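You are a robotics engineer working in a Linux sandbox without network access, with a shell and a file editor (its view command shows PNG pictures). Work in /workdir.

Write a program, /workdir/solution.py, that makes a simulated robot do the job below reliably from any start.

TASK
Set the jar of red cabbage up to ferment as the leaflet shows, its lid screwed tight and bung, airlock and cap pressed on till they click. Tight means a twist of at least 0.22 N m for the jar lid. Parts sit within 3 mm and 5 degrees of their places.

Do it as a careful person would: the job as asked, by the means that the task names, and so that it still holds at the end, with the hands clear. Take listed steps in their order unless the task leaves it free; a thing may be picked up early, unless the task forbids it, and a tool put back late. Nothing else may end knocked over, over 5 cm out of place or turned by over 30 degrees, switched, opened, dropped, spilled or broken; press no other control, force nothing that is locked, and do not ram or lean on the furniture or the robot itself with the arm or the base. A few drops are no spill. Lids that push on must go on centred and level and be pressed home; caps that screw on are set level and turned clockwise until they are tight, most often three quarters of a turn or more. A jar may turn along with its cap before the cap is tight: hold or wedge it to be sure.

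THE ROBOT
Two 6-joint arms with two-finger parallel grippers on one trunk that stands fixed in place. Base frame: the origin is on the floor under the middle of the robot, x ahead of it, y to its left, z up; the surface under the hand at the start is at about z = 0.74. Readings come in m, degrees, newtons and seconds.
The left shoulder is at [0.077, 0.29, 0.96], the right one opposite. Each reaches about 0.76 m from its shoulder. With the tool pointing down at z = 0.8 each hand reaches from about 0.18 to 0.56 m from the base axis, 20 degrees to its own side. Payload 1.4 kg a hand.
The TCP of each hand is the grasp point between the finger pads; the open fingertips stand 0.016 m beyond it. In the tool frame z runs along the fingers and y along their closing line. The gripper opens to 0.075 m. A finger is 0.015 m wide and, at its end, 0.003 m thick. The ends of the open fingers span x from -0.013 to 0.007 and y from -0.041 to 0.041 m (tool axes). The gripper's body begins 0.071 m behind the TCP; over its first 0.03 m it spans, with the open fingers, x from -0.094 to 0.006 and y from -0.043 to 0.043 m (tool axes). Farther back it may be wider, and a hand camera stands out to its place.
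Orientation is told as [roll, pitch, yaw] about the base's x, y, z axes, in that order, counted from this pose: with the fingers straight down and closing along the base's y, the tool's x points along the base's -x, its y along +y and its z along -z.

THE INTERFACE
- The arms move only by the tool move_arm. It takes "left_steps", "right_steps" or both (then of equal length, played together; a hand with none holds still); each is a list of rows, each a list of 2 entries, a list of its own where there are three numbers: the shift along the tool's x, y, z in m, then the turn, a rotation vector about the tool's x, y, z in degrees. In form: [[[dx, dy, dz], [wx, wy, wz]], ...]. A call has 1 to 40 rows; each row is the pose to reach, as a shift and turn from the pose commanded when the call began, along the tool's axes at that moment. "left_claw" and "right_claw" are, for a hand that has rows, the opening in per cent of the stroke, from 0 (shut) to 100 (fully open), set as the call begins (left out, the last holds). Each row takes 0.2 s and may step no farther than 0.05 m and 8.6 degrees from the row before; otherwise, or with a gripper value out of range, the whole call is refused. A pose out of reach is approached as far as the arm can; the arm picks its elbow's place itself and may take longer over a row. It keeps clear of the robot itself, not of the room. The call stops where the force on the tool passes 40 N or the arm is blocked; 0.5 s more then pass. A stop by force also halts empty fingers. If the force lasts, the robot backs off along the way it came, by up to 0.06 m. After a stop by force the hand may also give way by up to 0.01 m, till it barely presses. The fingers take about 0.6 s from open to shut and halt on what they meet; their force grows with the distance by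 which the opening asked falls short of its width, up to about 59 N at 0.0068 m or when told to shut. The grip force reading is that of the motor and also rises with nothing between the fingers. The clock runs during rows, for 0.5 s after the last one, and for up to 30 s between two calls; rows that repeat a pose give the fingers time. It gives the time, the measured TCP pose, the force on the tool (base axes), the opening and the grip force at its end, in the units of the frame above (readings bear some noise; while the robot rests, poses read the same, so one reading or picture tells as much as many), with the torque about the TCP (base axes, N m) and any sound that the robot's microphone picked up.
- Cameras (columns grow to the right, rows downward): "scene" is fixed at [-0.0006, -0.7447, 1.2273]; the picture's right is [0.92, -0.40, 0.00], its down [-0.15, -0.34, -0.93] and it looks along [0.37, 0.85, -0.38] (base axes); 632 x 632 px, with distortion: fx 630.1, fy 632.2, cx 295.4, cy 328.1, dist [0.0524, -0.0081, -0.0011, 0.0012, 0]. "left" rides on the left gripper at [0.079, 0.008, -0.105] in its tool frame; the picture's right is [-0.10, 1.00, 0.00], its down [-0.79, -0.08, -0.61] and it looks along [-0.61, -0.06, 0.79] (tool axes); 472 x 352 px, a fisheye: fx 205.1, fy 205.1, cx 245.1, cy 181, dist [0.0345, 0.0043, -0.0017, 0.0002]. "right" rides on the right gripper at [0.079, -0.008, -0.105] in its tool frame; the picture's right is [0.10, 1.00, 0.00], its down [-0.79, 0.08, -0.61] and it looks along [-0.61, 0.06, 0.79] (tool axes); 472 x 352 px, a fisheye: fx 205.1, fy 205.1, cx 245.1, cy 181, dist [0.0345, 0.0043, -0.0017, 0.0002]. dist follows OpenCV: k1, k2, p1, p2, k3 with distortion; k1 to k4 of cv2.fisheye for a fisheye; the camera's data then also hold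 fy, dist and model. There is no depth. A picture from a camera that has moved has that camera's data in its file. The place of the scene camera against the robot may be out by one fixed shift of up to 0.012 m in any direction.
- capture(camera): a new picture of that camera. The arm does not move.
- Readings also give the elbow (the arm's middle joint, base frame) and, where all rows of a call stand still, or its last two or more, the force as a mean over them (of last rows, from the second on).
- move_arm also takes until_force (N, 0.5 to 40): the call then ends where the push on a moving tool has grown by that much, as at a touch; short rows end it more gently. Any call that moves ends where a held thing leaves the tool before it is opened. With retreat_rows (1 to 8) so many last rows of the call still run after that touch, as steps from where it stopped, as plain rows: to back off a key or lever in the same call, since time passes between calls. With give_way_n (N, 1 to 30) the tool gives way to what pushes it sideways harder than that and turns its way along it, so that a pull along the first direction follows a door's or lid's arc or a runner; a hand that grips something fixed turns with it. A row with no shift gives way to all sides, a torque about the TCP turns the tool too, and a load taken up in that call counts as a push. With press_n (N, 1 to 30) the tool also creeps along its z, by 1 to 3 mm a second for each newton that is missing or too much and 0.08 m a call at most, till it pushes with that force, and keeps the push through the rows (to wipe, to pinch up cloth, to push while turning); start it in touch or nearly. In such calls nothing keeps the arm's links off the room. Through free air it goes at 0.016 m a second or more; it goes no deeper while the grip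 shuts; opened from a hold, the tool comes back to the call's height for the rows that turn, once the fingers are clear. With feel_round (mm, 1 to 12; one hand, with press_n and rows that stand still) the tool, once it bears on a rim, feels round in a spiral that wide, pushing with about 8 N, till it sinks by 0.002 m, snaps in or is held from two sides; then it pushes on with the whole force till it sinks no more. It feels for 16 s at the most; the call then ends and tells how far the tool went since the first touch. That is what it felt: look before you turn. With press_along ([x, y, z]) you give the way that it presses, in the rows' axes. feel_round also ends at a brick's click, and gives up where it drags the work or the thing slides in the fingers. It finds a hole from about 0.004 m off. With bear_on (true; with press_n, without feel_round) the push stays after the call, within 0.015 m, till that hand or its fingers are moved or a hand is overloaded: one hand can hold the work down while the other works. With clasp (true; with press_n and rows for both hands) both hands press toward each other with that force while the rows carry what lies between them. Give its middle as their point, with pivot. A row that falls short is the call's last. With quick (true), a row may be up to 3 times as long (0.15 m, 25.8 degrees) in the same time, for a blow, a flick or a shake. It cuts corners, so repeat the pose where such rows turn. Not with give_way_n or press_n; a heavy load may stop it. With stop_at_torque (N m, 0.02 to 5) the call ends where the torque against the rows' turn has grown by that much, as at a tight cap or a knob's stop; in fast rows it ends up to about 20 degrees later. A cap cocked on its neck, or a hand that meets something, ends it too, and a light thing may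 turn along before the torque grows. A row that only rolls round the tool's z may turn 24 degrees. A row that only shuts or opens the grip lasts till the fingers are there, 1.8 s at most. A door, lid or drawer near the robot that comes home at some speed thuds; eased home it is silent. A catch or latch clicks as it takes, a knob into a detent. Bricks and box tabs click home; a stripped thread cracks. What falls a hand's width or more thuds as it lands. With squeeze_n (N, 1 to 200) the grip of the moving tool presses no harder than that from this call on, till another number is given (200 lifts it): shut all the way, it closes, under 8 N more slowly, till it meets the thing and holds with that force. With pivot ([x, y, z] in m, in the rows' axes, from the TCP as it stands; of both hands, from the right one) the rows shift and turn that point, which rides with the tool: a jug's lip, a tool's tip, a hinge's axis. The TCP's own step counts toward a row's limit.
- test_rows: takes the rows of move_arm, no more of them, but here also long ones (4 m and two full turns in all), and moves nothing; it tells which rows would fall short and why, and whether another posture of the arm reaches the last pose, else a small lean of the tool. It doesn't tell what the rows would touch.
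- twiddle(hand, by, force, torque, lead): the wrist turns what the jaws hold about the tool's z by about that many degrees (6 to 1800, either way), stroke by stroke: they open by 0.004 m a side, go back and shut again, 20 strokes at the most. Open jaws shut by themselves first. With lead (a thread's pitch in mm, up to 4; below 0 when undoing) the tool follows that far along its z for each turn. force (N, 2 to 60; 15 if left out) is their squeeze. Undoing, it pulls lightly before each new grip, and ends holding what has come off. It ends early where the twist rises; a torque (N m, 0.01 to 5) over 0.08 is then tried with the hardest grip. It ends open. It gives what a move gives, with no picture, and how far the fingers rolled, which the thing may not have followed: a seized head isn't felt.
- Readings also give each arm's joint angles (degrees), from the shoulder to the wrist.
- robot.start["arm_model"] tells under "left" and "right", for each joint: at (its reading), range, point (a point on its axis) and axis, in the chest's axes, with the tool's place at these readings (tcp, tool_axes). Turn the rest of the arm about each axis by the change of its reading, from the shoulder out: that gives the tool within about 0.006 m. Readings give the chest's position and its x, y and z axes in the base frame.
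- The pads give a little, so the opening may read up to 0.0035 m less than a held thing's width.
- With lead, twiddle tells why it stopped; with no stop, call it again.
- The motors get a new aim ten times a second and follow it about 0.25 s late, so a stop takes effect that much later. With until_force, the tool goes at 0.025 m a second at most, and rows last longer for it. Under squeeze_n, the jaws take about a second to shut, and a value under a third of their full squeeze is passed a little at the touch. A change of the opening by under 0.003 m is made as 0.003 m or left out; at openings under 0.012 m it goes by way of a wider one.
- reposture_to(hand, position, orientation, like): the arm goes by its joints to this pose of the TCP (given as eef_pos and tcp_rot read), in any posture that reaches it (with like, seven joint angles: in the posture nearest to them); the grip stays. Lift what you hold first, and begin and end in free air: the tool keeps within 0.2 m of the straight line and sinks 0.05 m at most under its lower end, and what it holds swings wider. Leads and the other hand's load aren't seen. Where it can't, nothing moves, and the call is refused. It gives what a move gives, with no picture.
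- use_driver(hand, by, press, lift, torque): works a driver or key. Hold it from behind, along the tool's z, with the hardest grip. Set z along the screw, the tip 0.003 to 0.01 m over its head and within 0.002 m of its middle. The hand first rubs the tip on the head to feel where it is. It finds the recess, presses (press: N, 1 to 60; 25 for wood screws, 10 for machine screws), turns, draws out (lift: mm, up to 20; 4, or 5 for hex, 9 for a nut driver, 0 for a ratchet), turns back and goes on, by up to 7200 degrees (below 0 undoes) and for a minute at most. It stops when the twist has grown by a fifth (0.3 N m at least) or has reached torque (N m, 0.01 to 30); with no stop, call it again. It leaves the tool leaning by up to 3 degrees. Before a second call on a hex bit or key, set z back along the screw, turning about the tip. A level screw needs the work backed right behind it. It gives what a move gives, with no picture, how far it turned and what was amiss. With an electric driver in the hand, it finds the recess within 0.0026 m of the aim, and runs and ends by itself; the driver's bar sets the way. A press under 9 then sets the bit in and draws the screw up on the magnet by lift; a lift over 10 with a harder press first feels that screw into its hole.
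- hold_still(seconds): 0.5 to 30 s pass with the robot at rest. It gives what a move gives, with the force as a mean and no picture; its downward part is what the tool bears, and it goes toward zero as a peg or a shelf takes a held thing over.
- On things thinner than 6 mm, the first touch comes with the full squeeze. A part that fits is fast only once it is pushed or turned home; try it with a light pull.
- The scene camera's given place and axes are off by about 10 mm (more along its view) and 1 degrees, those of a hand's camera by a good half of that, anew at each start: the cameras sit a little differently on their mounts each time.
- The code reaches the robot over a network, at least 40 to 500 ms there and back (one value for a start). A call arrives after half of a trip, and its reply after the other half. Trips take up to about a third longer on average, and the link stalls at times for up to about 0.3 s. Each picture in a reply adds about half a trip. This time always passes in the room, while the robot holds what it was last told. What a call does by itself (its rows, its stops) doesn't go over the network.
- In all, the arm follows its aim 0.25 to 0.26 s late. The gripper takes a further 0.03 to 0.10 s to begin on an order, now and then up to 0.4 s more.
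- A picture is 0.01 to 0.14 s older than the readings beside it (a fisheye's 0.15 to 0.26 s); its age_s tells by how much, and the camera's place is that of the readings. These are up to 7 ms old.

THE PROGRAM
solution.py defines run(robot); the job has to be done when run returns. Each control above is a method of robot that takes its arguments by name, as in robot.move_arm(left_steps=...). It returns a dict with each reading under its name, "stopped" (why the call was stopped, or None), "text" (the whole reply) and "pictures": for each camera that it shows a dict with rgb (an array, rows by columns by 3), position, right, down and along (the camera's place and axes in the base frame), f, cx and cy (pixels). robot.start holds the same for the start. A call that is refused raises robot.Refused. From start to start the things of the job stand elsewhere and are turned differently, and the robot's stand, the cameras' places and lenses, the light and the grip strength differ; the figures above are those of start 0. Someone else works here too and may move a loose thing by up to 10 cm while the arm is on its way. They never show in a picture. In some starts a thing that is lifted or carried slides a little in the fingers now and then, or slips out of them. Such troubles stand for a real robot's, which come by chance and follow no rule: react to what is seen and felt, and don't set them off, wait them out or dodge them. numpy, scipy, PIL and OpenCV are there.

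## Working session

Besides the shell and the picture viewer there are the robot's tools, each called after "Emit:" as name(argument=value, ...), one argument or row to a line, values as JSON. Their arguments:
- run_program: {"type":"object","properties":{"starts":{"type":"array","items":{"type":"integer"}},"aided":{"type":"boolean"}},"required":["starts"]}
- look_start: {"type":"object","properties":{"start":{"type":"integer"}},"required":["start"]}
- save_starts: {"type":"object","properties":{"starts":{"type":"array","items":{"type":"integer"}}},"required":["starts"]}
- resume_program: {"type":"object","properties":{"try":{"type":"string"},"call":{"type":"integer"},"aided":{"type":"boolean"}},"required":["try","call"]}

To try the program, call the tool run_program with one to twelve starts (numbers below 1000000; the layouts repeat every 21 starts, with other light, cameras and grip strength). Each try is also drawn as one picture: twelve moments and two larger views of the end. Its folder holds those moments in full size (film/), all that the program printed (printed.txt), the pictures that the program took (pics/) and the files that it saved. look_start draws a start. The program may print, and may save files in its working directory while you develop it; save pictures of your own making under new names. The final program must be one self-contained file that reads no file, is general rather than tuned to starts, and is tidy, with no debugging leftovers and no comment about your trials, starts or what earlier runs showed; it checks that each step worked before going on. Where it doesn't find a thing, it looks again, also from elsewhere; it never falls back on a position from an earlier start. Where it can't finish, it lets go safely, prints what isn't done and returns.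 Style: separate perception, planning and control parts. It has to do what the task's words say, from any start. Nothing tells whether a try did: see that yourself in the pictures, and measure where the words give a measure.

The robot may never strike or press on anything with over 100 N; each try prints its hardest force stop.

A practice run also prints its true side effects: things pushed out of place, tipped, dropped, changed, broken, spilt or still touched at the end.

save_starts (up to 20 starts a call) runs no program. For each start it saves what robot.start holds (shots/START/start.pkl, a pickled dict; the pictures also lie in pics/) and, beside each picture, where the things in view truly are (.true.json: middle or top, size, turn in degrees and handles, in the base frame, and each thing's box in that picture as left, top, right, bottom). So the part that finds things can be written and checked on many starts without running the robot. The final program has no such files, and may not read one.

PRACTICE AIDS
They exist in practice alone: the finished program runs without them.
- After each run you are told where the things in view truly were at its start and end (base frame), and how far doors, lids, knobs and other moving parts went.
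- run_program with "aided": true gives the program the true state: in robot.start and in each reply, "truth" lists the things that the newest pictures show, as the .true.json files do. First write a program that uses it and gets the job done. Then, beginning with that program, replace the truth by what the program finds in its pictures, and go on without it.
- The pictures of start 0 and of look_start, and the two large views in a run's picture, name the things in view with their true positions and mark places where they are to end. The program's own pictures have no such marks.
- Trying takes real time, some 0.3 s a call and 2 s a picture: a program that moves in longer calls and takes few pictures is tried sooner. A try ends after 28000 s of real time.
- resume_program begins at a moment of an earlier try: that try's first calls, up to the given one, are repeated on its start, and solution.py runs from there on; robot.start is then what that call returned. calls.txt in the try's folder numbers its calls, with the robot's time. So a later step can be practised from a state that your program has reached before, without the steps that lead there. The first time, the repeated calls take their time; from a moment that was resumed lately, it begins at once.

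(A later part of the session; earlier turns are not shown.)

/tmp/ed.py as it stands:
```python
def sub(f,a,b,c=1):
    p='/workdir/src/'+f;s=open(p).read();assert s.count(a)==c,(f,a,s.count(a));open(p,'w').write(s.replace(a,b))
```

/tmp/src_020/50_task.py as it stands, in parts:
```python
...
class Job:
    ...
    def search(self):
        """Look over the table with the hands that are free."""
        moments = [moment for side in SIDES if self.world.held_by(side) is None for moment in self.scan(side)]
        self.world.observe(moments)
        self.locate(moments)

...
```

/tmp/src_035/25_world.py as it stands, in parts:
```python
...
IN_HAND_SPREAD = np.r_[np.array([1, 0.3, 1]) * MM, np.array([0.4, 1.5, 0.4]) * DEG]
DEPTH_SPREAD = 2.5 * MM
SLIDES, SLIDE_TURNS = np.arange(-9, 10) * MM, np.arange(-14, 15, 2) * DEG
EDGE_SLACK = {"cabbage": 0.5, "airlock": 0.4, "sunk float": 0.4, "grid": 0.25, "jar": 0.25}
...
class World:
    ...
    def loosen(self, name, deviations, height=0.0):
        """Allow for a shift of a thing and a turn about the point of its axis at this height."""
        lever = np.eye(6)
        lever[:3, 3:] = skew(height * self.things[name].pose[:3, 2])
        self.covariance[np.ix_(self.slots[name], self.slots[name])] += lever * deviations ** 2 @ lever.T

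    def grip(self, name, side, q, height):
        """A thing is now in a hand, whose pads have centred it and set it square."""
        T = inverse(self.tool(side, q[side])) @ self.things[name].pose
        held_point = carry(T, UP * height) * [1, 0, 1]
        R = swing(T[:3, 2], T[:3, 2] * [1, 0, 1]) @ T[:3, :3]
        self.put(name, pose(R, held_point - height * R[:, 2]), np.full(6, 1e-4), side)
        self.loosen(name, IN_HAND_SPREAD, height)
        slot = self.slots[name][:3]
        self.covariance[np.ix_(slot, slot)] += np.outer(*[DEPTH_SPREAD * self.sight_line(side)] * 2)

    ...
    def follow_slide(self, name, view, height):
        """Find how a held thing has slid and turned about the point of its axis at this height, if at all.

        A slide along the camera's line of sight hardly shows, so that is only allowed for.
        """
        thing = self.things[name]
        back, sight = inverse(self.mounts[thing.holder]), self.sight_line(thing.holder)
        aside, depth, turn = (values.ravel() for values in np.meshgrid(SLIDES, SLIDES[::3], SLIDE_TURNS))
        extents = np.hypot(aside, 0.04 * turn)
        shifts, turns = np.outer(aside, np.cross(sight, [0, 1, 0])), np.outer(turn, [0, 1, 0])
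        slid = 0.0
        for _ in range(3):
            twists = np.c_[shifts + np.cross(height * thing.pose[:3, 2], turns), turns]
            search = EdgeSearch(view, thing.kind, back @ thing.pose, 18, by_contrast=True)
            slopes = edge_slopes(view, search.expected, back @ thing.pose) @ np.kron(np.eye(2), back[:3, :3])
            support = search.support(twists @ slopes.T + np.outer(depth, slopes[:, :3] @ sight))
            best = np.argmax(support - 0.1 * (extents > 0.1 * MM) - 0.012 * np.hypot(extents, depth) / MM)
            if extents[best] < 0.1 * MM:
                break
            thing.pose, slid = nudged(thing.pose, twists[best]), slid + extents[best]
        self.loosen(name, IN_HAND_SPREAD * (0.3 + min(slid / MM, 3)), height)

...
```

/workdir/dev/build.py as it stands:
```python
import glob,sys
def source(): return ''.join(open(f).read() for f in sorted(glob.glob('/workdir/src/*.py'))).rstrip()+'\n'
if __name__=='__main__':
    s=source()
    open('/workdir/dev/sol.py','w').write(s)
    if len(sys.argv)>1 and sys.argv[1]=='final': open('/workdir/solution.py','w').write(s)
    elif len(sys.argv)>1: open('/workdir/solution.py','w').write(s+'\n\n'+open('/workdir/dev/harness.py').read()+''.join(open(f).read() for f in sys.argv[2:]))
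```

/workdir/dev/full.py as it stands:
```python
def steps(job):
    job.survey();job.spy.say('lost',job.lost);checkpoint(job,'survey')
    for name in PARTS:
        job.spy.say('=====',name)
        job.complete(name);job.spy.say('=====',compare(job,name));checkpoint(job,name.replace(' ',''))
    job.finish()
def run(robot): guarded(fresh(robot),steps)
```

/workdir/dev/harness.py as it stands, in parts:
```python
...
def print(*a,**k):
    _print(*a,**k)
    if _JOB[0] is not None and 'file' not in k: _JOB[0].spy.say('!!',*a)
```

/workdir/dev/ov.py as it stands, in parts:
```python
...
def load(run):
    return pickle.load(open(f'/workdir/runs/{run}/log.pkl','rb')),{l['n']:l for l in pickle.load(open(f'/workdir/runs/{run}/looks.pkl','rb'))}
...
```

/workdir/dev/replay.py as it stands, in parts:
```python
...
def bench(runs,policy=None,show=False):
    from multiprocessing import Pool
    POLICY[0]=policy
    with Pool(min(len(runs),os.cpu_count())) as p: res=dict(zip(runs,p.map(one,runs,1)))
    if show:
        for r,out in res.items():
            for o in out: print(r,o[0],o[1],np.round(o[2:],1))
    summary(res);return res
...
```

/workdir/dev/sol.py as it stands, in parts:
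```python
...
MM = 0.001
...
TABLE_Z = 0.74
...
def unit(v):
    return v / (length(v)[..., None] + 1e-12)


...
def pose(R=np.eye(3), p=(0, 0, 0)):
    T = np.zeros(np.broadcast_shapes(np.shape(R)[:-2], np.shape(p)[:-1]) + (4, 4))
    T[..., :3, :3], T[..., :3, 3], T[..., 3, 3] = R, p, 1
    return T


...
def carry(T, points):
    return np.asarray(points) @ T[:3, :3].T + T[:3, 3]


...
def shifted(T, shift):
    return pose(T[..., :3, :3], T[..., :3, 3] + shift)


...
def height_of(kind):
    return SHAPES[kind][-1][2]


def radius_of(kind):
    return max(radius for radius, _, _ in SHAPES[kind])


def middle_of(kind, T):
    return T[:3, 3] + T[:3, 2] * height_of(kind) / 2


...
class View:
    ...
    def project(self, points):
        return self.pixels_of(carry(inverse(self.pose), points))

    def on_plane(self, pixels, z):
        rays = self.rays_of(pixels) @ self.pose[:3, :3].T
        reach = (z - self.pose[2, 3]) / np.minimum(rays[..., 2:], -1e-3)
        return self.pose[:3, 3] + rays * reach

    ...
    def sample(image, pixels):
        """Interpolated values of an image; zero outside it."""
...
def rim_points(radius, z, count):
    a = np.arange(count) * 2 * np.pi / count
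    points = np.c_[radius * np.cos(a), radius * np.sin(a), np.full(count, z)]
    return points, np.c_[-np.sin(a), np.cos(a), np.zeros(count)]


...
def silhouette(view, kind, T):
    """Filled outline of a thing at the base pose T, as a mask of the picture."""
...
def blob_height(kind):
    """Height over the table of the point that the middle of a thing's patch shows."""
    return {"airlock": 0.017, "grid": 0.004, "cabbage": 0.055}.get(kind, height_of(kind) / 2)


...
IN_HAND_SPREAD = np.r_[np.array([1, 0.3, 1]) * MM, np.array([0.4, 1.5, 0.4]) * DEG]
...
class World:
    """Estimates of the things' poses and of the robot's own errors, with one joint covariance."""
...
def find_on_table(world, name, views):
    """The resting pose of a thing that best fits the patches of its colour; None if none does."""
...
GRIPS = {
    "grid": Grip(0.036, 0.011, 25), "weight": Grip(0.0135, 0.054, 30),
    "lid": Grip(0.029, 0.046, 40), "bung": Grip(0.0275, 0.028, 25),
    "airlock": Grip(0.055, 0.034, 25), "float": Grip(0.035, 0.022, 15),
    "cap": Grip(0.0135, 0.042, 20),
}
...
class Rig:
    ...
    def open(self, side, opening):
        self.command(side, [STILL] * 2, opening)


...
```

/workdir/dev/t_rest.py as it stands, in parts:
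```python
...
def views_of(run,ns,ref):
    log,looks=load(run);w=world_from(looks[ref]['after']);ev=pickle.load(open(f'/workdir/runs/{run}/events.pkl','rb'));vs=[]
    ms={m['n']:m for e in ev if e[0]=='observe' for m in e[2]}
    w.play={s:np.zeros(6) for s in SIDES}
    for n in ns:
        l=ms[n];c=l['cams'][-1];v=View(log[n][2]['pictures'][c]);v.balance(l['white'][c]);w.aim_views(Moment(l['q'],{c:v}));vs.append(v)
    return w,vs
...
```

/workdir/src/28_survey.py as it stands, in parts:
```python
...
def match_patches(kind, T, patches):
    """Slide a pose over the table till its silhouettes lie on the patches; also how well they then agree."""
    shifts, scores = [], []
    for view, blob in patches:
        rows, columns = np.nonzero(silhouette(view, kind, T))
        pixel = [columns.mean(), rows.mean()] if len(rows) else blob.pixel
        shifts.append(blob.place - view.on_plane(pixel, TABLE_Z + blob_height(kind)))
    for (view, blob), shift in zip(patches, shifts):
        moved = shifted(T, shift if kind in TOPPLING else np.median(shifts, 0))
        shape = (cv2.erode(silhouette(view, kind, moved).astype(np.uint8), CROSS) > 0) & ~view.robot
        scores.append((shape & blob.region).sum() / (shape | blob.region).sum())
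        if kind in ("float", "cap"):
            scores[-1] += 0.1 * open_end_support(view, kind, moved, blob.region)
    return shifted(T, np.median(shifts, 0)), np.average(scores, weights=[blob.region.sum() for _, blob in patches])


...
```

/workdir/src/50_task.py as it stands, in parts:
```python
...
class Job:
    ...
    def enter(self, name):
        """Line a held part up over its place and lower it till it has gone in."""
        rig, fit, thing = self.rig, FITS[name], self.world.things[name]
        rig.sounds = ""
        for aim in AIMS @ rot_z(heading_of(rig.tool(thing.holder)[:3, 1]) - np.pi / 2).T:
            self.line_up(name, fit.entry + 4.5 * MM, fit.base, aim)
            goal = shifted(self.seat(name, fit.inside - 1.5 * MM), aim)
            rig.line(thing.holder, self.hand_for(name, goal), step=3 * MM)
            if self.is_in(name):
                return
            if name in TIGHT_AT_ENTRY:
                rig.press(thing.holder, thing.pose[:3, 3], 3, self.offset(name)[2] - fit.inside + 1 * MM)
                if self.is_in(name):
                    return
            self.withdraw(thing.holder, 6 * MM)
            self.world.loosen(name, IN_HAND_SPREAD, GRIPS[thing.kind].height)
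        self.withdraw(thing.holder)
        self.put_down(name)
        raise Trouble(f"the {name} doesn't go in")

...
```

```bash
cd /workdir && awk '/===== airlock/{p=1} p' runs/036_start97/trace.txt | grep -E "held|slid|^--|seen" | cut -c1-190 | sed -n 1,50p
```

```text
-- grasp airlock left
   seen l.cap:89/89 l.airlock:74/100
   seen l.cap:64/111 l.airlock:46/93
   slid [-2.4  0.  -1.8] 2.0000000000000018
   seen l.cap:76/76 l.airlock:40/74
   held airlock true[ 130. -235.   66.] tilt90 est[ 131.  -238.2   70.2] tilt88.2 err[ 1.  -3.2  4.2] inhand [ 1.4 -0.1  4.5] sd [4.9 1.7 4.7]
-- bring airlock
   seen l.lid:83/95 l.bung:46/46 l.float:31/31 l.cap:46/46 l.airlock:35/77
   held airlock true[-56.  41. 292.] tilt4 est[-56.4  40.7 291.1] tilt1.0 err[-0.4 -0.3 -0.9] inhand [ 2.2 -0.3  3.2] sd [4.7 1.7 4.4]
   seen l.lid:88/127 l.float:34/34 l.cap:49/49 l.airlock:16/73 r.cab:56/120 r.jar:43/82 r.lid:130/148 r.bung:29/33 r.float:29/29 r.cap:47/47 r.airlock:88/90
   held airlock true[  0.   4. 248.] tilt3 est[  0.5   4.4 249.8] tilt3.3 err[0.5 0.4 1.8] inhand [ 3.3 -0.6 -0.1] sd [0.9 1.5 1. ]
-- enter airlock
   seen l.lid:70/126 l.float:34/34 l.cap:53/53 l.airlock:9/69 r.cab:52/120 r.jar:44/82 r.lid:129/148 r.bung:27/30 r.float:28/29 r.cap:47/47 r.airlock:79/88
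   held airlock true[ -2.  -2. 231.] tilt1 est[ -1.   -1.6 231.5] tilt0.5 err[1.  0.4 0.5] inhand [ 3.1 -0.7  0.1] sd [0.7 1.4 0.8]
   seen l.lid:81/126 l.float:34/34 l.cap:53/53 l.airlock:18/71 r.cab:55/121 r.jar:44/82 r.lid:131/148 r.bung:30/34 r.float:28/28 r.cap:47/47 r.airlock:81/90
   held airlock true[  0.   0. 230.] tilt1 est[  1.    0.2 231.9] tilt0.6 err[1.  0.2 1.9] inhand [ 3.1 -0.9  0.2] sd [0.7 1.4 0.7]
   seen l.lid:77/127 l.float:34/34 l.cap:53/53 l.airlock:17/71 r.cab:55/121 r.jar:43/82 r.lid:127/148 r.bung:29/34 r.float:28/28 r.cap:47/47 r.airlock:79/89
   held airlock true[  0.  -1. 231.] tilt2 est[  0.8  -0.4 231.6] tilt0.4 err[0.8 0.6 0.6] inhand [ 3.  -1.   0.3] sd [0.6 1.4 0.6]
   seen l.lid:78/127 l.float:34/34 l.cap:53/53 l.airlock:17/69 r.cab:52/121 r.jar:43/82 r.lid:125/148 r.bung:30/34 r.float:27/28 r.cap:47/47 r.airlock:80/90
   held airlock true[ -2.  -1. 230.] tilt2 est[ -0.6  -0.3 231.5] tilt0.3 err[1.4 0.7 1.5] inhand [ 3.  -1.1  0.3] sd [0.6 1.3 0.6]
   seen l.lid:74/128 l.float:34/34 l.cap:53/53 l.airlock:14/68 r.cab:55/121 r.jar:42/82 r.lid:125/148 r.bung:29/33 r.float:27/28 r.cap:47/47 r.airlock:81/85
   held airlock true[ -2.  -1. 227.] tilt3 est[ -0.7   0.  227.8] tilt1.3 err[1.3 1.  0.8] inhand [ 2.9 -1.2  0.2] sd [0.6 1.3 0.6]
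   seen l.lid:66/126 l.float:34/34 l.cap:53/53 l.airlock:12/69 r.cab:70/121 r.jar:44/81 r.lid:125/148 r.bung:28/34 r.float:28/28 r.cap:47/47 r.airlock:79/83
   held airlock true[ -2.  -2. 227.] tilt3 est[  0.1  -1.1 228. ] tilt1.8 err[2.1 0.9 1. ] inhand [ 2.8 -1.3  0.2] sd [0.6 1.3 0.6]
   seen l.lid:78/128 l.float:34/34 l.cap:53/53 l.airlock:19/72 r.cab:50/121 r.jar:43/81 r.lid:128/148 r.bung:29/33 r.float:27/28 r.cap:47/47 r.airlock:82/90
   held airlock true[ -2.  -1. 229.] tilt3 est[ -0.   -0.8 230. ] tilt0.5 err[2.  0.2 1. ] inhand [ 2.7 -1.3  0.3] sd [0.7 1.3 0.8]
   seen l.lid:71/127 l.float:34/34 l.cap:53/53 l.airlock:14/72 r.cab:53/121 r.jar:43/81 r.lid:130/148 r.bung:29/33 r.float:27/28 r.cap:47/47 r.airlock:81/90
   held airlock true[ -2.  -2. 229.] tilt3 est[ -0.4  -1.4 230.3] tilt0.6 err[1.6 0.6 1.3] inhand [ 2.7 -1.4  0.3] sd [0.6 1.3 0.7]
   seen l.lid:64/114 l.float:34/34 l.cap:53/53 l.airlock:8/68 r.cab:64/121 r.jar:42/81 r.lid:125/148 r.bung:27/33 r.float:27/28 r.cap:47/47 r.airlock:79/83
   held airlock true[ -2.  -3. 227.] tilt4 est[ -0.1  -2.2 227.7] tilt0.8 err[1.9 0.8 0.7] inhand [ 2.6 -1.4  0.2] sd [0.6 1.3 0.6]
   seen l.lid:62/104 l.bung:0/16 l.float:34/34 l.cap:53/53 l.airlock:15/68 r.cab:48/121 r.jar:42/82 r.lid:131/148 r.bung:26/33 r.float:27/28 r.cap:47/47 r.airlock:80/84
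   held airlock true[ -2.  -5. 227.] tilt4 est[  0.3  -4.1 228.1] tilt1.3 err[2.3 0.9 1.1] inhand [ 2.7 -1.5  0.2] sd [0.6 1.2 0.6]
   seen l.lid:66/116 l.float:34/34 l.cap:53/53 l.airlock:8/70 r.cab:51/121 r.jar:43/82 r.lid:125/148 r.bung:27/31 r.float:27/28 r.cap:47/47 r.airlock:84/91
   held airlock true[ -5.  -2. 230.] tilt4 est[ -2.2  -0.9 230.9] tilt0.5 err[2.8 1.1 0.9] inhand [ 2.7 -1.6  0.4] sd [0.8 1.3 0.8]
   seen l.lid:63/108 l.float:34/34 l.cap:53/53 l.airlock:13/69 r.cab:55/121 r.jar:44/82 r.lid:127/148 r.bung:29/34 r.float:27/28 r.cap:47/47 r.airlock:78/82
   held airlock true[ -4.  -1. 227.] tilt5 est[ -2.   -0.6 227.9] tilt1.4 err[2.  0.4 0.9] inhand [ 2.8 -1.6  0.3] sd [0.6 1.3 0.7]
   seen l.lid:55/101 l.bung:0/20 l.float:34/34 l.cap:53/53 l.airlock:17/68 r.cab:51/121 r.jar:43/82 r.lid:125/148 r.bung:25/31 r.float:27/28 r.cap:47/47 r.airlock:79/83
   held airlock true[ -5.  -3. 227.] tilt5 est[ -2.   -2.4 228.2] tilt1.8 err[3.  0.6 1.2] inhand [ 2.7 -1.7  0.2] sd [0.6 1.2 0.7]
   seen l.lid:64/118 l.float:34/34 l.cap:54/54 l.airlock:6/69 r.cab:41/121 r.jar:44/82 r.lid:126/148 r.bung:29/33 r.float:27/28 r.cap:47/47 r.airlock:84/90
   held airlock true[  0.  -2. 230.] tilt5 est[  2.3  -0.8 230.9] tilt0.1 err[2.3 1.2 0.9] inhand [ 2.5 -1.8  0.3] sd [0.8 1.3 0.8]
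   seen l.lid:65/117 l.float:34/34 l.cap:53/53 l.airlock:8/68 r.cab:47/121 r.jar:44/82 r.lid:130/148 r.bung:30/33 r.float:27/28 r.cap:47/47 r.airlock:81/89
   held airlock true[ -1.  -2. 230.] tilt5 est[  1.5  -1.2 230.6] tilt0.2 err[2.5 0.8 0.6] inhand [ 2.4 -1.8  0.3] sd [0.7 1.3 0.7]
   seen l.lid:60/110 l.float:34/34 l.cap:54/54 l.airlock:10/70 r.cab:54/121 r.jar:43/82 r.lid:126/148 r.bung:29/34 r.float:27/28 r.cap:47/47 r.airlock:78/82
   held airlock true[ -2.  -2. 227.] tilt5 est[  0.9  -1.5 227.6] tilt0.9 err[2.9 0.5 0.6] inhand [ 2.6 -1.8  0.3] sd [0.6 1.2 0.7]
   seen l.lid:58/103 l.bung:0/22 l.float:34/34 l.cap:54/54 l.airlock:18/76 r.cab:43/121 r.jar:44/82 r.lid:130/148 r.bung:26/33 r.float:27/28 r.cap:47/47 r.airlock:80/84
   held airlock true[ -2.  -4. 227.] tilt5 est[  1.1  -3.1 227.9] tilt1.0 err[3.1 0.9 0.9] inhand [ 2.7 -2.   0.2] sd [0.6 1.2 0.6]
   seen l.lid:54/104 l.float:34/34 l.cap:54/54 l.airlock:19/84 r.cab:36/121 r.jar:44/82 r.lid:130/148 r.bung:29/33 r.float:27/28 r.cap:47/47 r.airlock:82/90
   held airlock true[ -4.  -2. 230.] tilt6 est[ -0.6  -1.  231.2] tilt0.3 err[3.4 1.  1.2] inhand [ 2.7 -2.1  0.3] sd [0.7 1.3 0.8]
   seen l.lid:61/115 l.float:34/34 l.cap:54/54 l.airlock:12/85 r.cab:38/121 r.jar:45/82 r.lid:130/148 r.bung:30/34 r.float:27/27 r.cap:47/47 r.airlock:84/90
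   held airlock true[ -3.   1. 231.] tilt6 est[  0.4   1.8 231.6] tilt0.3 err[3.4 0.8 0.6] inhand [ 2.7 -2.2  0.2] sd [0.6 1.2 0.7]
```

```bash
cd /workdir && cp -r src /tmp/src_037 && python3 dev/build.py && cat > dev/b_roll.py <<'E'
import sys;sys.path.insert(0,'/workdir/dev')
import replay as rp
from replay import *
import glob,time
RUNS=[d.split('/')[-1] for d in sorted(glob.glob('/workdir/runs/036_*'))]
_lo=World.loosen
FLAT=np.array([1,0,1,0,1,0.])
K=[None]
def lo(self,name,dev,height=0.0):
    if K[0] is not None and self.things[name].holder and sys._getframe(1).f_code.co_name!='grip':
        dev=dev*FLAT+(1-FLAT)*K[0]*IN_HAND_SPREAD
    return _lo(self,name,dev,height)
World.loosen=lo
if __name__=='__main__':
    for k in sys.argv[1:]:
        K[0]=None if k=='n' else float(k)
        t=time.time();print('K',K[0]);res=bench(RUNS);print(time.time()-t)
        print([ (o[0],np.round(o[2:],1).tolist()) for o in res['036_start97'] if o[1]=='airlock'][:34:4],flush=True)
E
timeout 3000 python3 dev/b_roll.py n 0.3 0.0 > /tmp/b_roll.txt 2>&1; cat /tmp/b_roll.txt
```

```text
K None
grid     n12 fwd +0.29±0.44 side +0.06±0.42 z +1.00±0.50 tilt 0.5 max 0.8 | rms 0.68 max 1.29
weight   n24 fwd +0.33±0.53 side -0.13±0.44 z +0.91±0.41 tilt 0.6 max 2.7 | rms 0.78 max 1.92
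lid      n12 fwd +0.30±0.25 side +0.34±0.45 z +1.41±0.31 tilt 0.2 max 0.5 | rms 0.69 max 1.18
bung     n12 fwd +0.12±0.48 side -0.02±0.32 z +1.36±0.28 tilt 0.6 max 1.9 | rms 0.59 max 1.22
airlock  n12 fwd -0.26±0.71 side -0.06±0.34 z +1.36±0.81 tilt 0.6 max 1.4 | rms 0.84 max 1.49
float    n12 fwd +0.50±0.46 side -0.04±0.31 z +0.09±3.21 tilt 0.7 max 2.1 | rms 0.75 max 1.06
cap      n12 fwd +0.36±0.29 side +0.28±0.33 z +1.28±0.45 tilt 15.3 max 178.8 | rms 0.63 max 0.88
all rms 0.720
179.6929051876068
[(331, [0.3, -0.3, 1.9, 3.3, 3.0]), (351, [0.8, -1.1, 1.5, 0.3, 2.0]), (368, [0.8, -1.3, 1.4, 0.6, 3.0]), (389, [0.6, -1.7, 0.9, 1.4, 5.0]), (410, [0.9, -2.6, 0.6, 0.9, 5.0]), (428, [0.9, -2.8, 0.7, 1.7, 6.0]), (453, [1.6, -4.5, 0.9, 1.5, 7.0]), (470, [1.7, -4.1, 1.1, 1.3, 7.0]), (490, [1.4, -4.9, 1.1, 1.7, 9.0])]
K 0.3
grid     n12 fwd +0.28±0.43 side +0.05±0.42 z +1.01±0.49 tilt 0.5 max 0.8 | rms 0.66 max 1.27
weight   n24 fwd +0.33±0.52 side -0.11±0.42 z +0.91±0.40 tilt 0.6 max 2.8 | rms 0.76 max 1.90
lid      n12 fwd +0.30±0.24 side +0.34±0.44 z +1.40±0.32 tilt 0.2 max 0.5 | rms 0.68 max 1.09
bung     n12 fwd +0.12±0.48 side -0.02±0.32 z +1.35±0.28 tilt 0.6 max 2.0 | rms 0.59 max 1.22
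airlock  n12 fwd -0.17±0.66 side -0.05±0.34 z +1.29±0.70 tilt 0.6 max 1.6 | rms 0.76 max 1.53
float    n12 fwd +0.49±0.46 side -0.03±0.30 z +0.10±3.20 tilt 0.7 max 2.0 | rms 0.74 max 1.06
cap      n12 fwd +0.35±0.29 side +0.29±0.33 z +1.28±0.45 tilt 15.3 max 178.8 | rms 0.63 max 0.87
all rms 0.699
178.65335512161255
[(331, [-1.1, 0.6, 2.5, 2.5, 3.0]), (351, [0.4, 0.5, 2.1, 1.6, 2.0]), (368, [0.4, 0.8, 1.9, 2.2, 3.0]), (389, [0.3, 0.6, 1.6, 4.1, 5.0]), (410, [0.5, 0.0, 1.7, 4.3, 5.0]), (428, [0.5, 0.3, 2.0, 5.7, 6.0]), (453, [1.3, -1.0, 2.0, 6.2, 7.0]), (470, [1.3, -0.0, 2.0, 6.8, 7.0]), (490, [1.0, -0.4, 2.2, 8.3, 9.0])]
K 0.0
grid     n12 fwd +0.28±0.42 side +0.05±0.42 z +1.01±0.49 tilt 0.5 max 0.8 | rms 0.66 max 1.28
weight   n24 fwd +0.33±0.53 side -0.10±0.42 z +0.91±0.40 tilt 0.7 max 4.4 | rms 0.76 max 1.90
lid      n12 fwd +0.31±0.26 side +0.35±0.43 z +1.40±0.32 tilt 0.2 max 0.5 | rms 0.69 max 1.16
bung     n12 fwd +0.12±0.48 side -0.01±0.31 z +1.36±0.28 tilt 0.6 max 1.8 | rms 0.59 max 1.22
airlock  n12 fwd -0.18±0.67 side -0.03±0.35 z +1.33±0.70 tilt 0.6 max 1.5 | rms 0.77 max 1.51
float    n12 fwd +0.49±0.46 side -0.02±0.31 z +1.13±0.47 tilt 0.7 max 1.9 | rms 0.74 max 1.04
cap      n12 fwd +0.35±0.29 side +0.30±0.33 z +1.28±0.46 tilt 15.3 max 178.6 | rms 0.64 max 0.90
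all rms 0.702
178.6955406665802
[(331, [-1.1, 0.6, 2.5, 2.5, 3.0]), (351, [0.4, 0.5, 2.1, 1.7, 2.0]), (368, [0.4, 0.8, 2.0, 2.6, 3.0]), (389, [0.3, 0.8, 1.8, 4.5, 5.0]), (410, [0.5, 0.3, 1.8, 4.9, 5.0]), (428, [0.4, 0.7, 1.9, 6.3, 6.0]), (453, [1.2, -0.5, 1.9, 6.8, 7.0]), (470, [1.3, 0.4, 2.1, 7.4, 7.0]), (490, [1.0, -0.1, 2.3, 8.7, 9.0])]
```

```bash
cd /workdir && python3 - <<'E'
import sys;sys.path.insert(0,'/tmp')
from ed import sub
sub('25_world.py',"DEPTH_SPREAD = 2.5 * MM\n","ALONG_PADS = np.array([1, 0, 1, 0, 1, 0])\nDEPTH_SPREAD = 2.5 * MM\n")
sub('25_world.py',"""    def grip(self, name, side, q, height):""",'''    def loosen_in_hand(self, name, height, amount):
        """Allow for a held thing having slid along the pads by some amount; across them it hardly moves."""
        self.loosen(name, IN_HAND_SPREAD * (0.3 + amount * ALONG_PADS), height)

    def grip(self, name, side, q, height):''')
sub('25_world.py',"self.loosen(name, IN_HAND_SPREAD * (0.3 + min(slid / MM, 3)), height)","self.loosen_in_hand(name, height, min(slid / MM, 3))")
sub('50_task.py',"self.world.loosen(name, IN_HAND_SPREAD, GRIPS[thing.kind].height)","self.world.loosen_in_hand(name, GRIPS[thing.kind].height, 0.7)")
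E
python3 dev/build.py && cat dev/t_rest.py | head -30 && cat > dev/t_cap2.py <<'E'
import sys,time,glob,re;sys.path.insert(0,'/workdir/dev')
from t_rest import *
def shades(run,ns,ref,name='cap'):
    w,vs=views_of(run,ns,ref);out=[];mp=sol.match_patches;best={}
    def spy(k,T,p):
        r=mp(k,T,p)
        if abs(T[2,2])>0.9:
            for view,blob in p:
                rows,cols=np.nonzero(silhouette(view,k,r[0]))
                if not len(rows): continue
                M=shifted(r[0],blob.place-view.on_plane([cols.mean(),rows.mean()],TABLE_Z+blob_height(k)))
                facing=unit(view.pose[:3,3]-middle_of(k,M))@M[:3,2]
                if M[2,2]>0:
                    end=carry(M,rim_points(radius_of(k)/3,height_of(k),8)[0])
                    L=view.light[blob.region]
                    out.append((round(float(facing),2),int(blob.region.sum()),round(float(view.sample(view.light,view.project(end)).mean()/np.percentile(L,65)),2),round(float(view.sample(view.light,view.project(end)).mean()),2),round(float(view.sample(view.saturation,view.project(end)).mean()),2)))
        return r
    sol.match_patches=spy;T=find_on_table(w,name,vs);sol.match_patches=mp
    return out
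log,looks=load('037_start84');caps=[n for n,l in enumerate(log) if l[0]=='capture']
print('upside far',shades('037_start84',[n for n in caps if n<31],40),'\nclose',shades('037_start84',[n for n in caps if 31<n<38],40))
for d in sorted(glob.glob('/workdir/runs/036_*')):
    run=d.split('/')[-1];t=open(d+'/trace.txt').read();log,looks=load(run)
    end=int(re.search(r'checkpoint survey (\d+)',t)[1]);far=[n for n in range(1,end+1) if log[n][0]=='capture']
    m=[x for x in re.finditer(r'-- grasp cap .*?#(\d+) capture',t,re.S)]
    n=int(m[-1 if run[-2:]!='84' else 0][1])
    print(run,'far',shades(run,far,min(looks))[:3],'close',shades(run,[n,n],n)[:1],flush=True)
E
python3 dev/t_cap2.py
```

```text
import sys,time;sys.path.insert(0,'/workdir/dev')
from ov import *
import sol
def views_of(run,ns,ref):
    log,looks=load(run);w=world_from(looks[ref]['after']);ev=pickle.load(open(f'/workdir/runs/{run}/events.pkl','rb'));vs=[]
    ms={m['n']:m for e in ev if e[0]=='observe' for m in e[2]}
    w.play={s:np.zeros(6) for s in SIDES}
    for n in ns:
        l=ms[n];c=l['cams'][-1];v=View(log[n][2]['pictures'][c]);v.balance(l['white'][c]);w.aim_views(Moment(l['q'],{c:v}));vs.append(v)
    return w,vs
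def show(run,name,ns,ref,note):
    w,vs=views_of(run,ns,ref);res=[];mp=sol.match_patches
    def spy(k,T,p):
        r=mp(k,T,p);res.append((r[1],round(np.arccos(T[2,2])/DEG),round(heading_of(T[:2,2])/DEG),len(p)));return r
    sol.match_patches=spy;t=time.time();T=find_on_table(w,name,vs);sol.match_patches=mp
    best={}
    for s,tl,y,n in sorted(res): best[tl]=(round(s,3),y,n)
    opp=T is not None and [round(s,3) for s,tl,y,n in res if tl==90 and abs(wrap(y*DEG-heading_of(T[:2,2])-np.pi))<0.1]
    print(run,name,ns[:3],note,'->',T is not None and (round(np.arccos(T[2,2])/DEG),middle_of(name,T)),best,'opp',opp,'%.1fs'%(time.time()-t))
if __name__=='__main__':
    show('028_start9','bung',[335,337,339,341,344,346,348,350],330,'far lying')
    show('028_start9','bung',[330,353,355],330,'close lying')
    show('028_start9','bung',[369,371,373,375,377,380,382,384,386,388],364,'far leaning')
    show('028_start9','bung',[364,391,393],364,'close leaning')
    show('028_start9','float',[335,337,339,341,344,346,348,350],330,'far upright')
    show('028_start9','float',[330,353,355],330,'close upright')
    for ns in ([20,24,26],[26,30,32],[30,32,34],[32,34,36],[26,30],[24,30,34]): show('029_start0','float',ns,36,'lying')
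    show('029_start0','bung',[53,55,57],57,'lying')
    show('029_start0','bung',[53,55],57,'lying')
upside far [(0.9, 317, 0.97, 0.37, 0.61), (0.75, 272, 0.79, 0.28, 0.83), (0.82, 253, 0.82, 0.29, 0.73), (0.85, 250, 0.94, 0.35, 0.67), (0.76, 221, 0.82, 0.27, 0.82)] 
close [(0.43, 1623, 0.5, 0.14, 0.89), (0.42, 1603, 0.46, 0.14, 0.93), (0.42, 1519, 0.57, 0.16, 0.77)]
036_start101 far [(0.92, 346, 0.99, 0.6, 0.62), (0.88, 289, 1.0, 0.62, 0.58), (0.75, 259, 1.0, 0.61, 0.53)] close [(0.73, 1988, 0.99, 0.6, 0.5)]
036_start104 far [(0.73, 279, 1.0, 0.43, 0.52), (0.75, 185, 1.01, 0.47, 0.6), (0.72, 177, 1.01, 0.58, 0.62)] close [(0.69, 1959, 1.01, 0.4, 0.46)]
036_start84 far [(0.96, 352, 0.99, 0.58, 0.66), (0.94, 322, 1.0, 0.56, 0.65), (0.82, 278, 1.0, 0.58, 0.61)] close [(0.58, 1940, 1.0, 0.5, 0.51)]
036_start85 far [(0.92, 338, 0.99, 0.6, 0.52), (0.78, 258, 1.0, 0.65, 0.44), (0.64, 142, 1.0, 0.56, 0.6)] close [(0.56, 1924, 1.01, 0.53, 0.47)]
036_start86 far [(0.93, 370, 0.99, 0.55, 0.65), (0.91, 339, 1.0, 0.56, 0.6), (0.92, 331, 0.99, 0.55, 0.64)] close [(0.39, 1760, 1.44, 0.59, 0.35)]
036_start87 far [(0.96, 400, 0.99, 0.53, 0.61), (0.94, 357, 0.99, 0.58, 0.58), (0.85, 320, 1.0, 0.57, 0.58)] close [(0.37, 2076, 1.05, 0.49, 0.52)]
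036_start89 far [(0.89, 256, 0.63, 0.35, 0.4), (0.83, 230, 1.0, 0.55, 0.65), (0.78, 212, 1.01, 0.57, 0.57)] close [(0.45, 1733, 1.06, 0.61, 0.36)]
036_start90 far [(0.81, 353, 1.0, 0.58, 0.57), (0.82, 348, 0.99, 0.64, 0.53), (0.74, 178, 1.01, 0.63, 0.49)] close [(0.69, 2615, 1.0, 0.49, 0.41)]
036_start94 far [(0.84, 309, 1.0, 0.59, 0.47), (0.75, 178, 0.99, 0.51, 0.51), (0.71, 174, 1.01, 0.53, 0.58)] close [(0.44, 2137, 1.03, 0.44, 0.45)]
036_start96 far [(0.93, 344, 0.91, 0.54, 0.57), (0.85, 259, 1.0, 0.59, 0.58), (0.71, 195, 1.01, 0.57, 0.59)] close [(0.58, 2026, 1.02, 0.53, 0.53)]
036_start97 far [(0.9, 409, 1.0, 0.61, 0.55), (0.81, 219, 1.0, 0.56, 0.65), (0.78, 192, 1.0, 0.58, 0.58)] close [(0.64, 1880, 1.01, 0.55, 0.44)]
036_start99 far [(0.89, 343, 0.99, 0.58, 0.65), (0.84, 306, 1.0, 0.55, 0.69), (0.74, 274, 1.01, 0.63, 0.57)] close [(0.6, 1825, 1.01, 0.51, 0.56)]
```

```bash
cd /workdir && cat dev/t_top.py | head -30; python3 dev/t_top.py > /tmp/top_before.txt 2>&1; python3 - <<'E'
import sys;sys.path.insert(0,'/tmp')
from ed import sub
sub('28_survey.py',"scores[-1] += 0.1 * open_end_support","scores[-1] += 0.25 * open_end_support")
E
python3 dev/build.py; (python3 dev/t_top.py > /tmp/top_after.txt 2>&1 &  timeout 550 python3 dev/t_cap.py; wait); cut -c1-200 /tmp/top_before.txt | head -20; echo; cut -c1-200 /tmp/top_after.txt | head -20
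```

```text
import os,sys,time;sys.path.insert(0,'/workdir/dev')
from t_plan import *
rng=np.random.default_rng(int(sys.argv[1]))
for st in map(int,sys.argv[2:]):
    w=true_world(st);out=[];t0=time.time()
    w.table_borders=ConvexHull([t.pose[:2,3] for t in w.things.values()]).equations
    for n in PARTS:
        f=FITS[n];J=w.things['jar'].pose
        if n in os.environ.get('N','bung float cap'):
            T0=w.things[n].pose
            for k in eval(os.environ.get("K","range(4)")):
                for _ in range(50):
                    pl=T0[:2,3]+rng.uniform(0,1)*(J[:2,3]-T0[:2,3])+rng.uniform(-.06,.06,2)
                    if elbow_room(w,n,pl)>0: break
                yaw=rng.uniform(-np.pi,np.pi)
                w.things[n].pose=lying(n,pl,yaw,BUNG_LEAN*(k==2 and n=='bung')) if k<3 else pose(rot_x(np.pi),np.r_[pl,TABLE_Z+height_of(n)])
                s='%s%s:'%(n[0],'U' if k>=3 else '%.0f'%(yaw/DEG))
                for _ in range(5):
                    p=plan_pick(w,n,shifted(J,UP*f.lowest),np.linspace(0,f.entry+STANDOFF-f.lowest,3),Counter())
                    if p is None:
                        d=plan_tug(w,n)
                        if d is None: s+='NONE';break
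                        s+='T';w.things[n].pose=nudged(d.hand,d.twist)@inverse(d.hand)@w.things[n].pose;continue
                    s+='%s%.0f'%(p.side[0],angle_between(p.hand[:3,2],-w.things[n].pose[:3,2])/DEG)
                    if p.relay is None: break
                    ok=plan_place(Room(w,p.side,GRIPS[n].width+.006,moved={n:None}),inverse(p.hand)@w.things[n].pose,p.relay,(0.004,0.04)) is not None
                    s+='R' if ok else 'R!';w.things[n].pose=lying(n,middle_of(n,p.relay),heading_of(p.relay[:2,2]))
                else: s+='LOOP'
                out.append(s)
        w.things[n].pose=shifted(J,UP*f.rest)
upside 
upside far 0 [0.93, 0.87, 0.94]  close 180 [0.92, 0.57, 1.0]  wheel 90 [0.72, 0.9, 0.71] [0.84] None [None, None, None]  None [None, None, None]  None [None, None, None] 
035_start64 far 0 [0.93, 0.69, 0.89]  close 0 [0.99, 0.71, 0.96] 
035_start65 far 0 [0.95, 0.79, 0.94]  close None [None, None, None] 
035_start67 far 0 [0.94, 0.79, 0.9]  close None [None, None, None] 
035_start68 far 0 [0.95, 0.83, 0.92]  close 0 [0.93, 0.55, 0.9] 
035_start69 far 0 [0.94, 0.85, 0.9]  close 0 [0.76, 0.62, 0.72] 
035_start73 far 0 [0.94, 0.91, 0.9]  close 0 [0.98, 0.62, 0.95] 
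035_start75 far 0 [0.95, 0.84, 0.92]  close 0 [0.98, 0.72, 0.95] 
035_start76 far 0 [0.95, 0.89, 0.91]  close 0 [0.94, 0.74, 0.91] 
035_start78 far 0 [0.96, 0.87, 0.92]  close 0 [0.98, 0.8, 0.95] 
035_start80 far 0 [0.95, 0.85, 0.91]  close 0 [0.97, 0.83, 0.93] 
035_start82 far 0 [0.91, 0.83, 0.88]  close 0 [0.94, 0.68, 0.92] 
036_start101 far 0 [0.95, 0.87, 0.91]  close 0 [0.98, 0.83, 0.94] 
036_start104 far 0 [0.94, 0.86, 0.91]  close 0 [0.97, 0.79, 0.93] 
036_start84 far 0 [0.96, 0.82, 0.92]  close 0 [1.0, 0.74, 0.97] 
036_start85 far 0 [0.92, 0.83, 0.88]  close 0 [0.97, 0.75, 0.94] 
036_start86 far 0 [0.95, 0.81, 0.91]  close 0 [0.88, 0.47, 0.77] 
036_start87 far 0 [0.98, 0.81, 0.93]  close 0 [1.0, 0.5, 0.97] 
036_start89 far 0 [0.91, 0.83, 0.91]  close 0 [0.85, 0.52, 0.81] 
036_start90 far 0 [0.9, 0.85, 0.86]  close 0 [0.94, 0.76, 0.91] 
036_start94 far 0 [0.88, 0.87, 0.84]  close 0 [1.0, 0.59, 0.97] 
036_start96 far 0 [0.94, 0.83, 0.91]  close 0 [0.99, 0.72, 0.95] 
036_start97 far 0 [0.89, 0.84, 0.85]  close 0 [0.93, 0.74, 0.89] 
036_start99 far 0 [0.94, 0.87, 0.9]  close 0 [0.97, 0.73, 0.94] 
Traceback (most recent call last):
  File "/workdir/dev/t_top.py", line 3, in <module>
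    rng=np.random.default_rng(int(sys.argv[1]))
                                  ~~~~~~~~^^^
IndexError: list index out of range

Traceback (most recent call last):
  File "/workdir/dev/t_top.py", line 3, in <module>
    rng=np.random.default_rng(int(sys.argv[1]))
                                  ~~~~~~~~^^^
IndexError: list index out of range
```

```bash
cd /workdir && timeout 500 python3 dev/t_rest.py 2>&1 | sed 's/np.float64//g' | cut -c1-230; cat dev/build.py; cat dev/unused.py
```

```text
Traceback (most recent call last):
  File "/workdir/dev/t_rest.py", line 21, in <module>
    show('028_start9','bung',[335,337,339,341,344,346,348,350],330,'far lying')
    ~~~~^^^^^^^^^^^^^^^^^^^^^^^^^^^^^^^^^^^^^^^^^^^^^^^^^^^^^^^^^^^^^^^^^^^^^^^
  File "/workdir/dev/t_rest.py", line 18, in show
    opp=T is not None and [round(s,3) for s,tl,y,n in res if tl==90 and abs(wrap(y*DEG-heading_of(T[:2,2])-np.pi))<0.1]
                                                                            ^^^^
NameError: name 'wrap' is not defined
import glob,sys
def source(): return ''.join(open(f).read() for f in sorted(glob.glob('/workdir/src/*.py'))).rstrip()+'\n'
if __name__=='__main__':
    s=source()
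    open('/workdir/dev/sol.py','w').write(s)
    if len(sys.argv)>1 and sys.argv[1]=='final': open('/workdir/solution.py','w').write(s)
    elif len(sys.argv)>1: open('/workdir/solution.py','w').write(s+'\n\n'+open('/workdir/dev/harness.py').read()+''.join(open(f).read() for f in sys.argv[2:]))
import ast,re,sys,collections
s=open('/workdir/dev/sol.py').read();t=ast.parse(s)
names=collections.Counter()
for n in ast.walk(t):
    if isinstance(n,ast.Name) and isinstance(n.ctx,ast.Load): names[n.id]+=1
    if isinstance(n,ast.Attribute) and isinstance(n.ctx,ast.Load): names[n.attr]+=1
defs=set()
for n in ast.walk(t):
    if isinstance(n,(ast.FunctionDef,ast.ClassDef)): defs.add(n.name)
    if isinstance(n,ast.Name) and isinstance(n.ctx,ast.Store): defs.add(n.id)
    if isinstance(n,ast.Attribute) and isinstance(n.ctx,ast.Store): defs.add(n.attr)
    if isinstance(n,ast.alias): defs.add(n.asname or n.name)
print('unused',sorted(d for d in defs if not names[d]))
for f in ast.walk(t):
    if isinstance(f,ast.FunctionDef):
        loads={n.id for n in ast.walk(f) if isinstance(n,ast.Name) and isinstance(n.ctx,ast.Load)}
        st={n.id for n in ast.walk(f) if isinstance(n,ast.Name) and isinstance(n.ctx,ast.Store)}|{a.arg for a in f.args.args+f.args.kwonlyargs}
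        u=st-loads-{'_','self'}
        if u: print('local unused',f.name,u)
for i,l in enumerate(s.split('\n')):
    if len(l)>120: print('long',i+1,len(l))
if '\n\n\n\n' in s: print('extra blank lines')
print(len(s.split('\n')),'lines')
```

```bash
cd /workdir && sed -i 's/^import sol$/import sol\nwrap=lambda a:(a+np.pi)%(2*np.pi)-np.pi/' dev/t_rest.py && timeout 500 python3 dev/t_rest.py 2>&1 | sed 's/np.float64//g' | cut -c1-230; python3 dev/unused.py; python3 dev/build.py dev dev/full.py
```

```text
028_start9 bung [335, 337, 339] far lying -> (90, array([ 0.34, -0.2 ,  0.75])) {90: ((0.892), 84, 5), 70: ((0.843), 84, 5), 180: ((0.79), -90, 5), 0: ((0.799), 0, 5)} opp [(0.707)] 0.4s
028_start9 bung [330, 353, 355] close lying -> (90, array([ 0.34, -0.21,  0.75])) {70: ((0.891), 96, 3), 90: ((0.963), 84, 3), 180: ((0.722), -90, 3), 0: ((0.765), 0, 3)} opp [(0.852)] 0.2s
028_start9 bung [369, 371, 373] far leaning -> (70, array([ 0.36, -0.23,  0.75])) {90: ((0.83), 36, 5), 70: ((0.863), 36, 5), 180: ((0.747), -90, 5), 0: ((0.751), 0, 5)} opp [(0.706)] 0.4s
028_start9 bung [364, 391, 393] close leaning -> (70, array([ 0.36, -0.24,  0.75])) {0: ((0.663), 0, 3), 70: ((0.952), 36, 3), 90: ((0.878), 0, 3), 180: ((0.696), -90, 3)} opp [(0.736)] 0.2s
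028_start9 float [335, 337, 339] far upright -> (0, array([ 0.4 , -0.09,  0.76])) {90: ((0.662), -120, 5), 180: ((0.881), -90, 5), 0: ((0.937), 0, 5)} opp [(0.555)] 0.2s
028_start9 float [330, 353, 355] close upright -> (0, array([ 0.4 , -0.1 ,  0.76])) {90: ((0.635), 156, 2), 180: ((0.876), -90, 2), 0: ((1.05), 0, 2)} opp [(0.598)] 0.1s
029_start0 float [20, 24, 26] lying -> (90, array([ 0.54, -0.23,  0.75])) {180: ((0.418), -90, 3), 90: ((0.966), -108, 3), 0: ((0.51), 0, 3)} opp [(0.876)] 0.1s
029_start0 float [26, 30, 32] lying -> (90, array([ 0.54, -0.23,  0.75])) {180: ((0.358), -90, 3), 0: ((0.452), 0, 3), 90: ((0.916), -108, 3)} opp [(0.871)] 0.1s
029_start0 float [30, 32, 34] lying -> (90, array([ 0.54, -0.23,  0.75])) {180: ((0.397), -90, 3), 90: ((0.89), -108, 3), 0: ((0.498), 0, 3)} opp [(0.835)] 0.1s
029_start0 float [32, 34, 36] lying -> (90, array([ 0.54, -0.23,  0.75])) {180: ((0.413), -90, 3), 90: ((0.882), -108, 3), 0: ((0.537), 0, 3)} opp [(0.824)] 0.1s
029_start0 float [26, 30] lying -> (90, array([ 0.54, -0.23,  0.75])) {180: ((0.334), -90, 2), 0: ((0.423), 0, 2), 90: ((0.919), -108, 2)} opp [(0.874)] 0.1s
029_start0 float [24, 30, 34] lying -> (90, array([ 0.54, -0.23,  0.75])) {180: ((0.387), -90, 3), 0: ((0.491), 0, 3), 90: ((0.915), -108, 3)} opp [(0.837)] 0.1s
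029_start0 bung [53, 55, 57] lying -> (90, array([ 0.51, -0.38,  0.75])) {180: ((0.679), -90, 3), 0: ((0.683), 0, 3), 70: ((0.837), 180, 3), 90: ((0.887), 180, 3)} opp [(0.778)] 0.2s
029_start0 bung [53, 55] lying -> (90, array([ 0.51, -0.38,  0.75])) {70: ((0.862), 180, 2), 0: ((0.684), 0, 2), 180: ((0.702), -90, 2), 90: ((0.889), 180, 2)} opp [(0.801)] 0.2s
unused ['_', 'run']
2251 lines
```

```bash
cd /workdir && cp -r src /tmp/src_038 && python3 dev/build.py final && grep -c "" solution.py && grep -n "open(\|pickle\|truth" solution.py; python3 -c "import solution"
```

```text
2250
1666:    def open(self, side, opening):
1903:        rig.open(side, opening)
1942:        self.rig.open(side, GRIPS[thing.kind].width + 2 * RELEASE_PLAY)
2120:        rig.open(side, KNOB_OPENING)
2214:                    rig.open(side, min(rig.width(side) + 0.016, STROKE))
```

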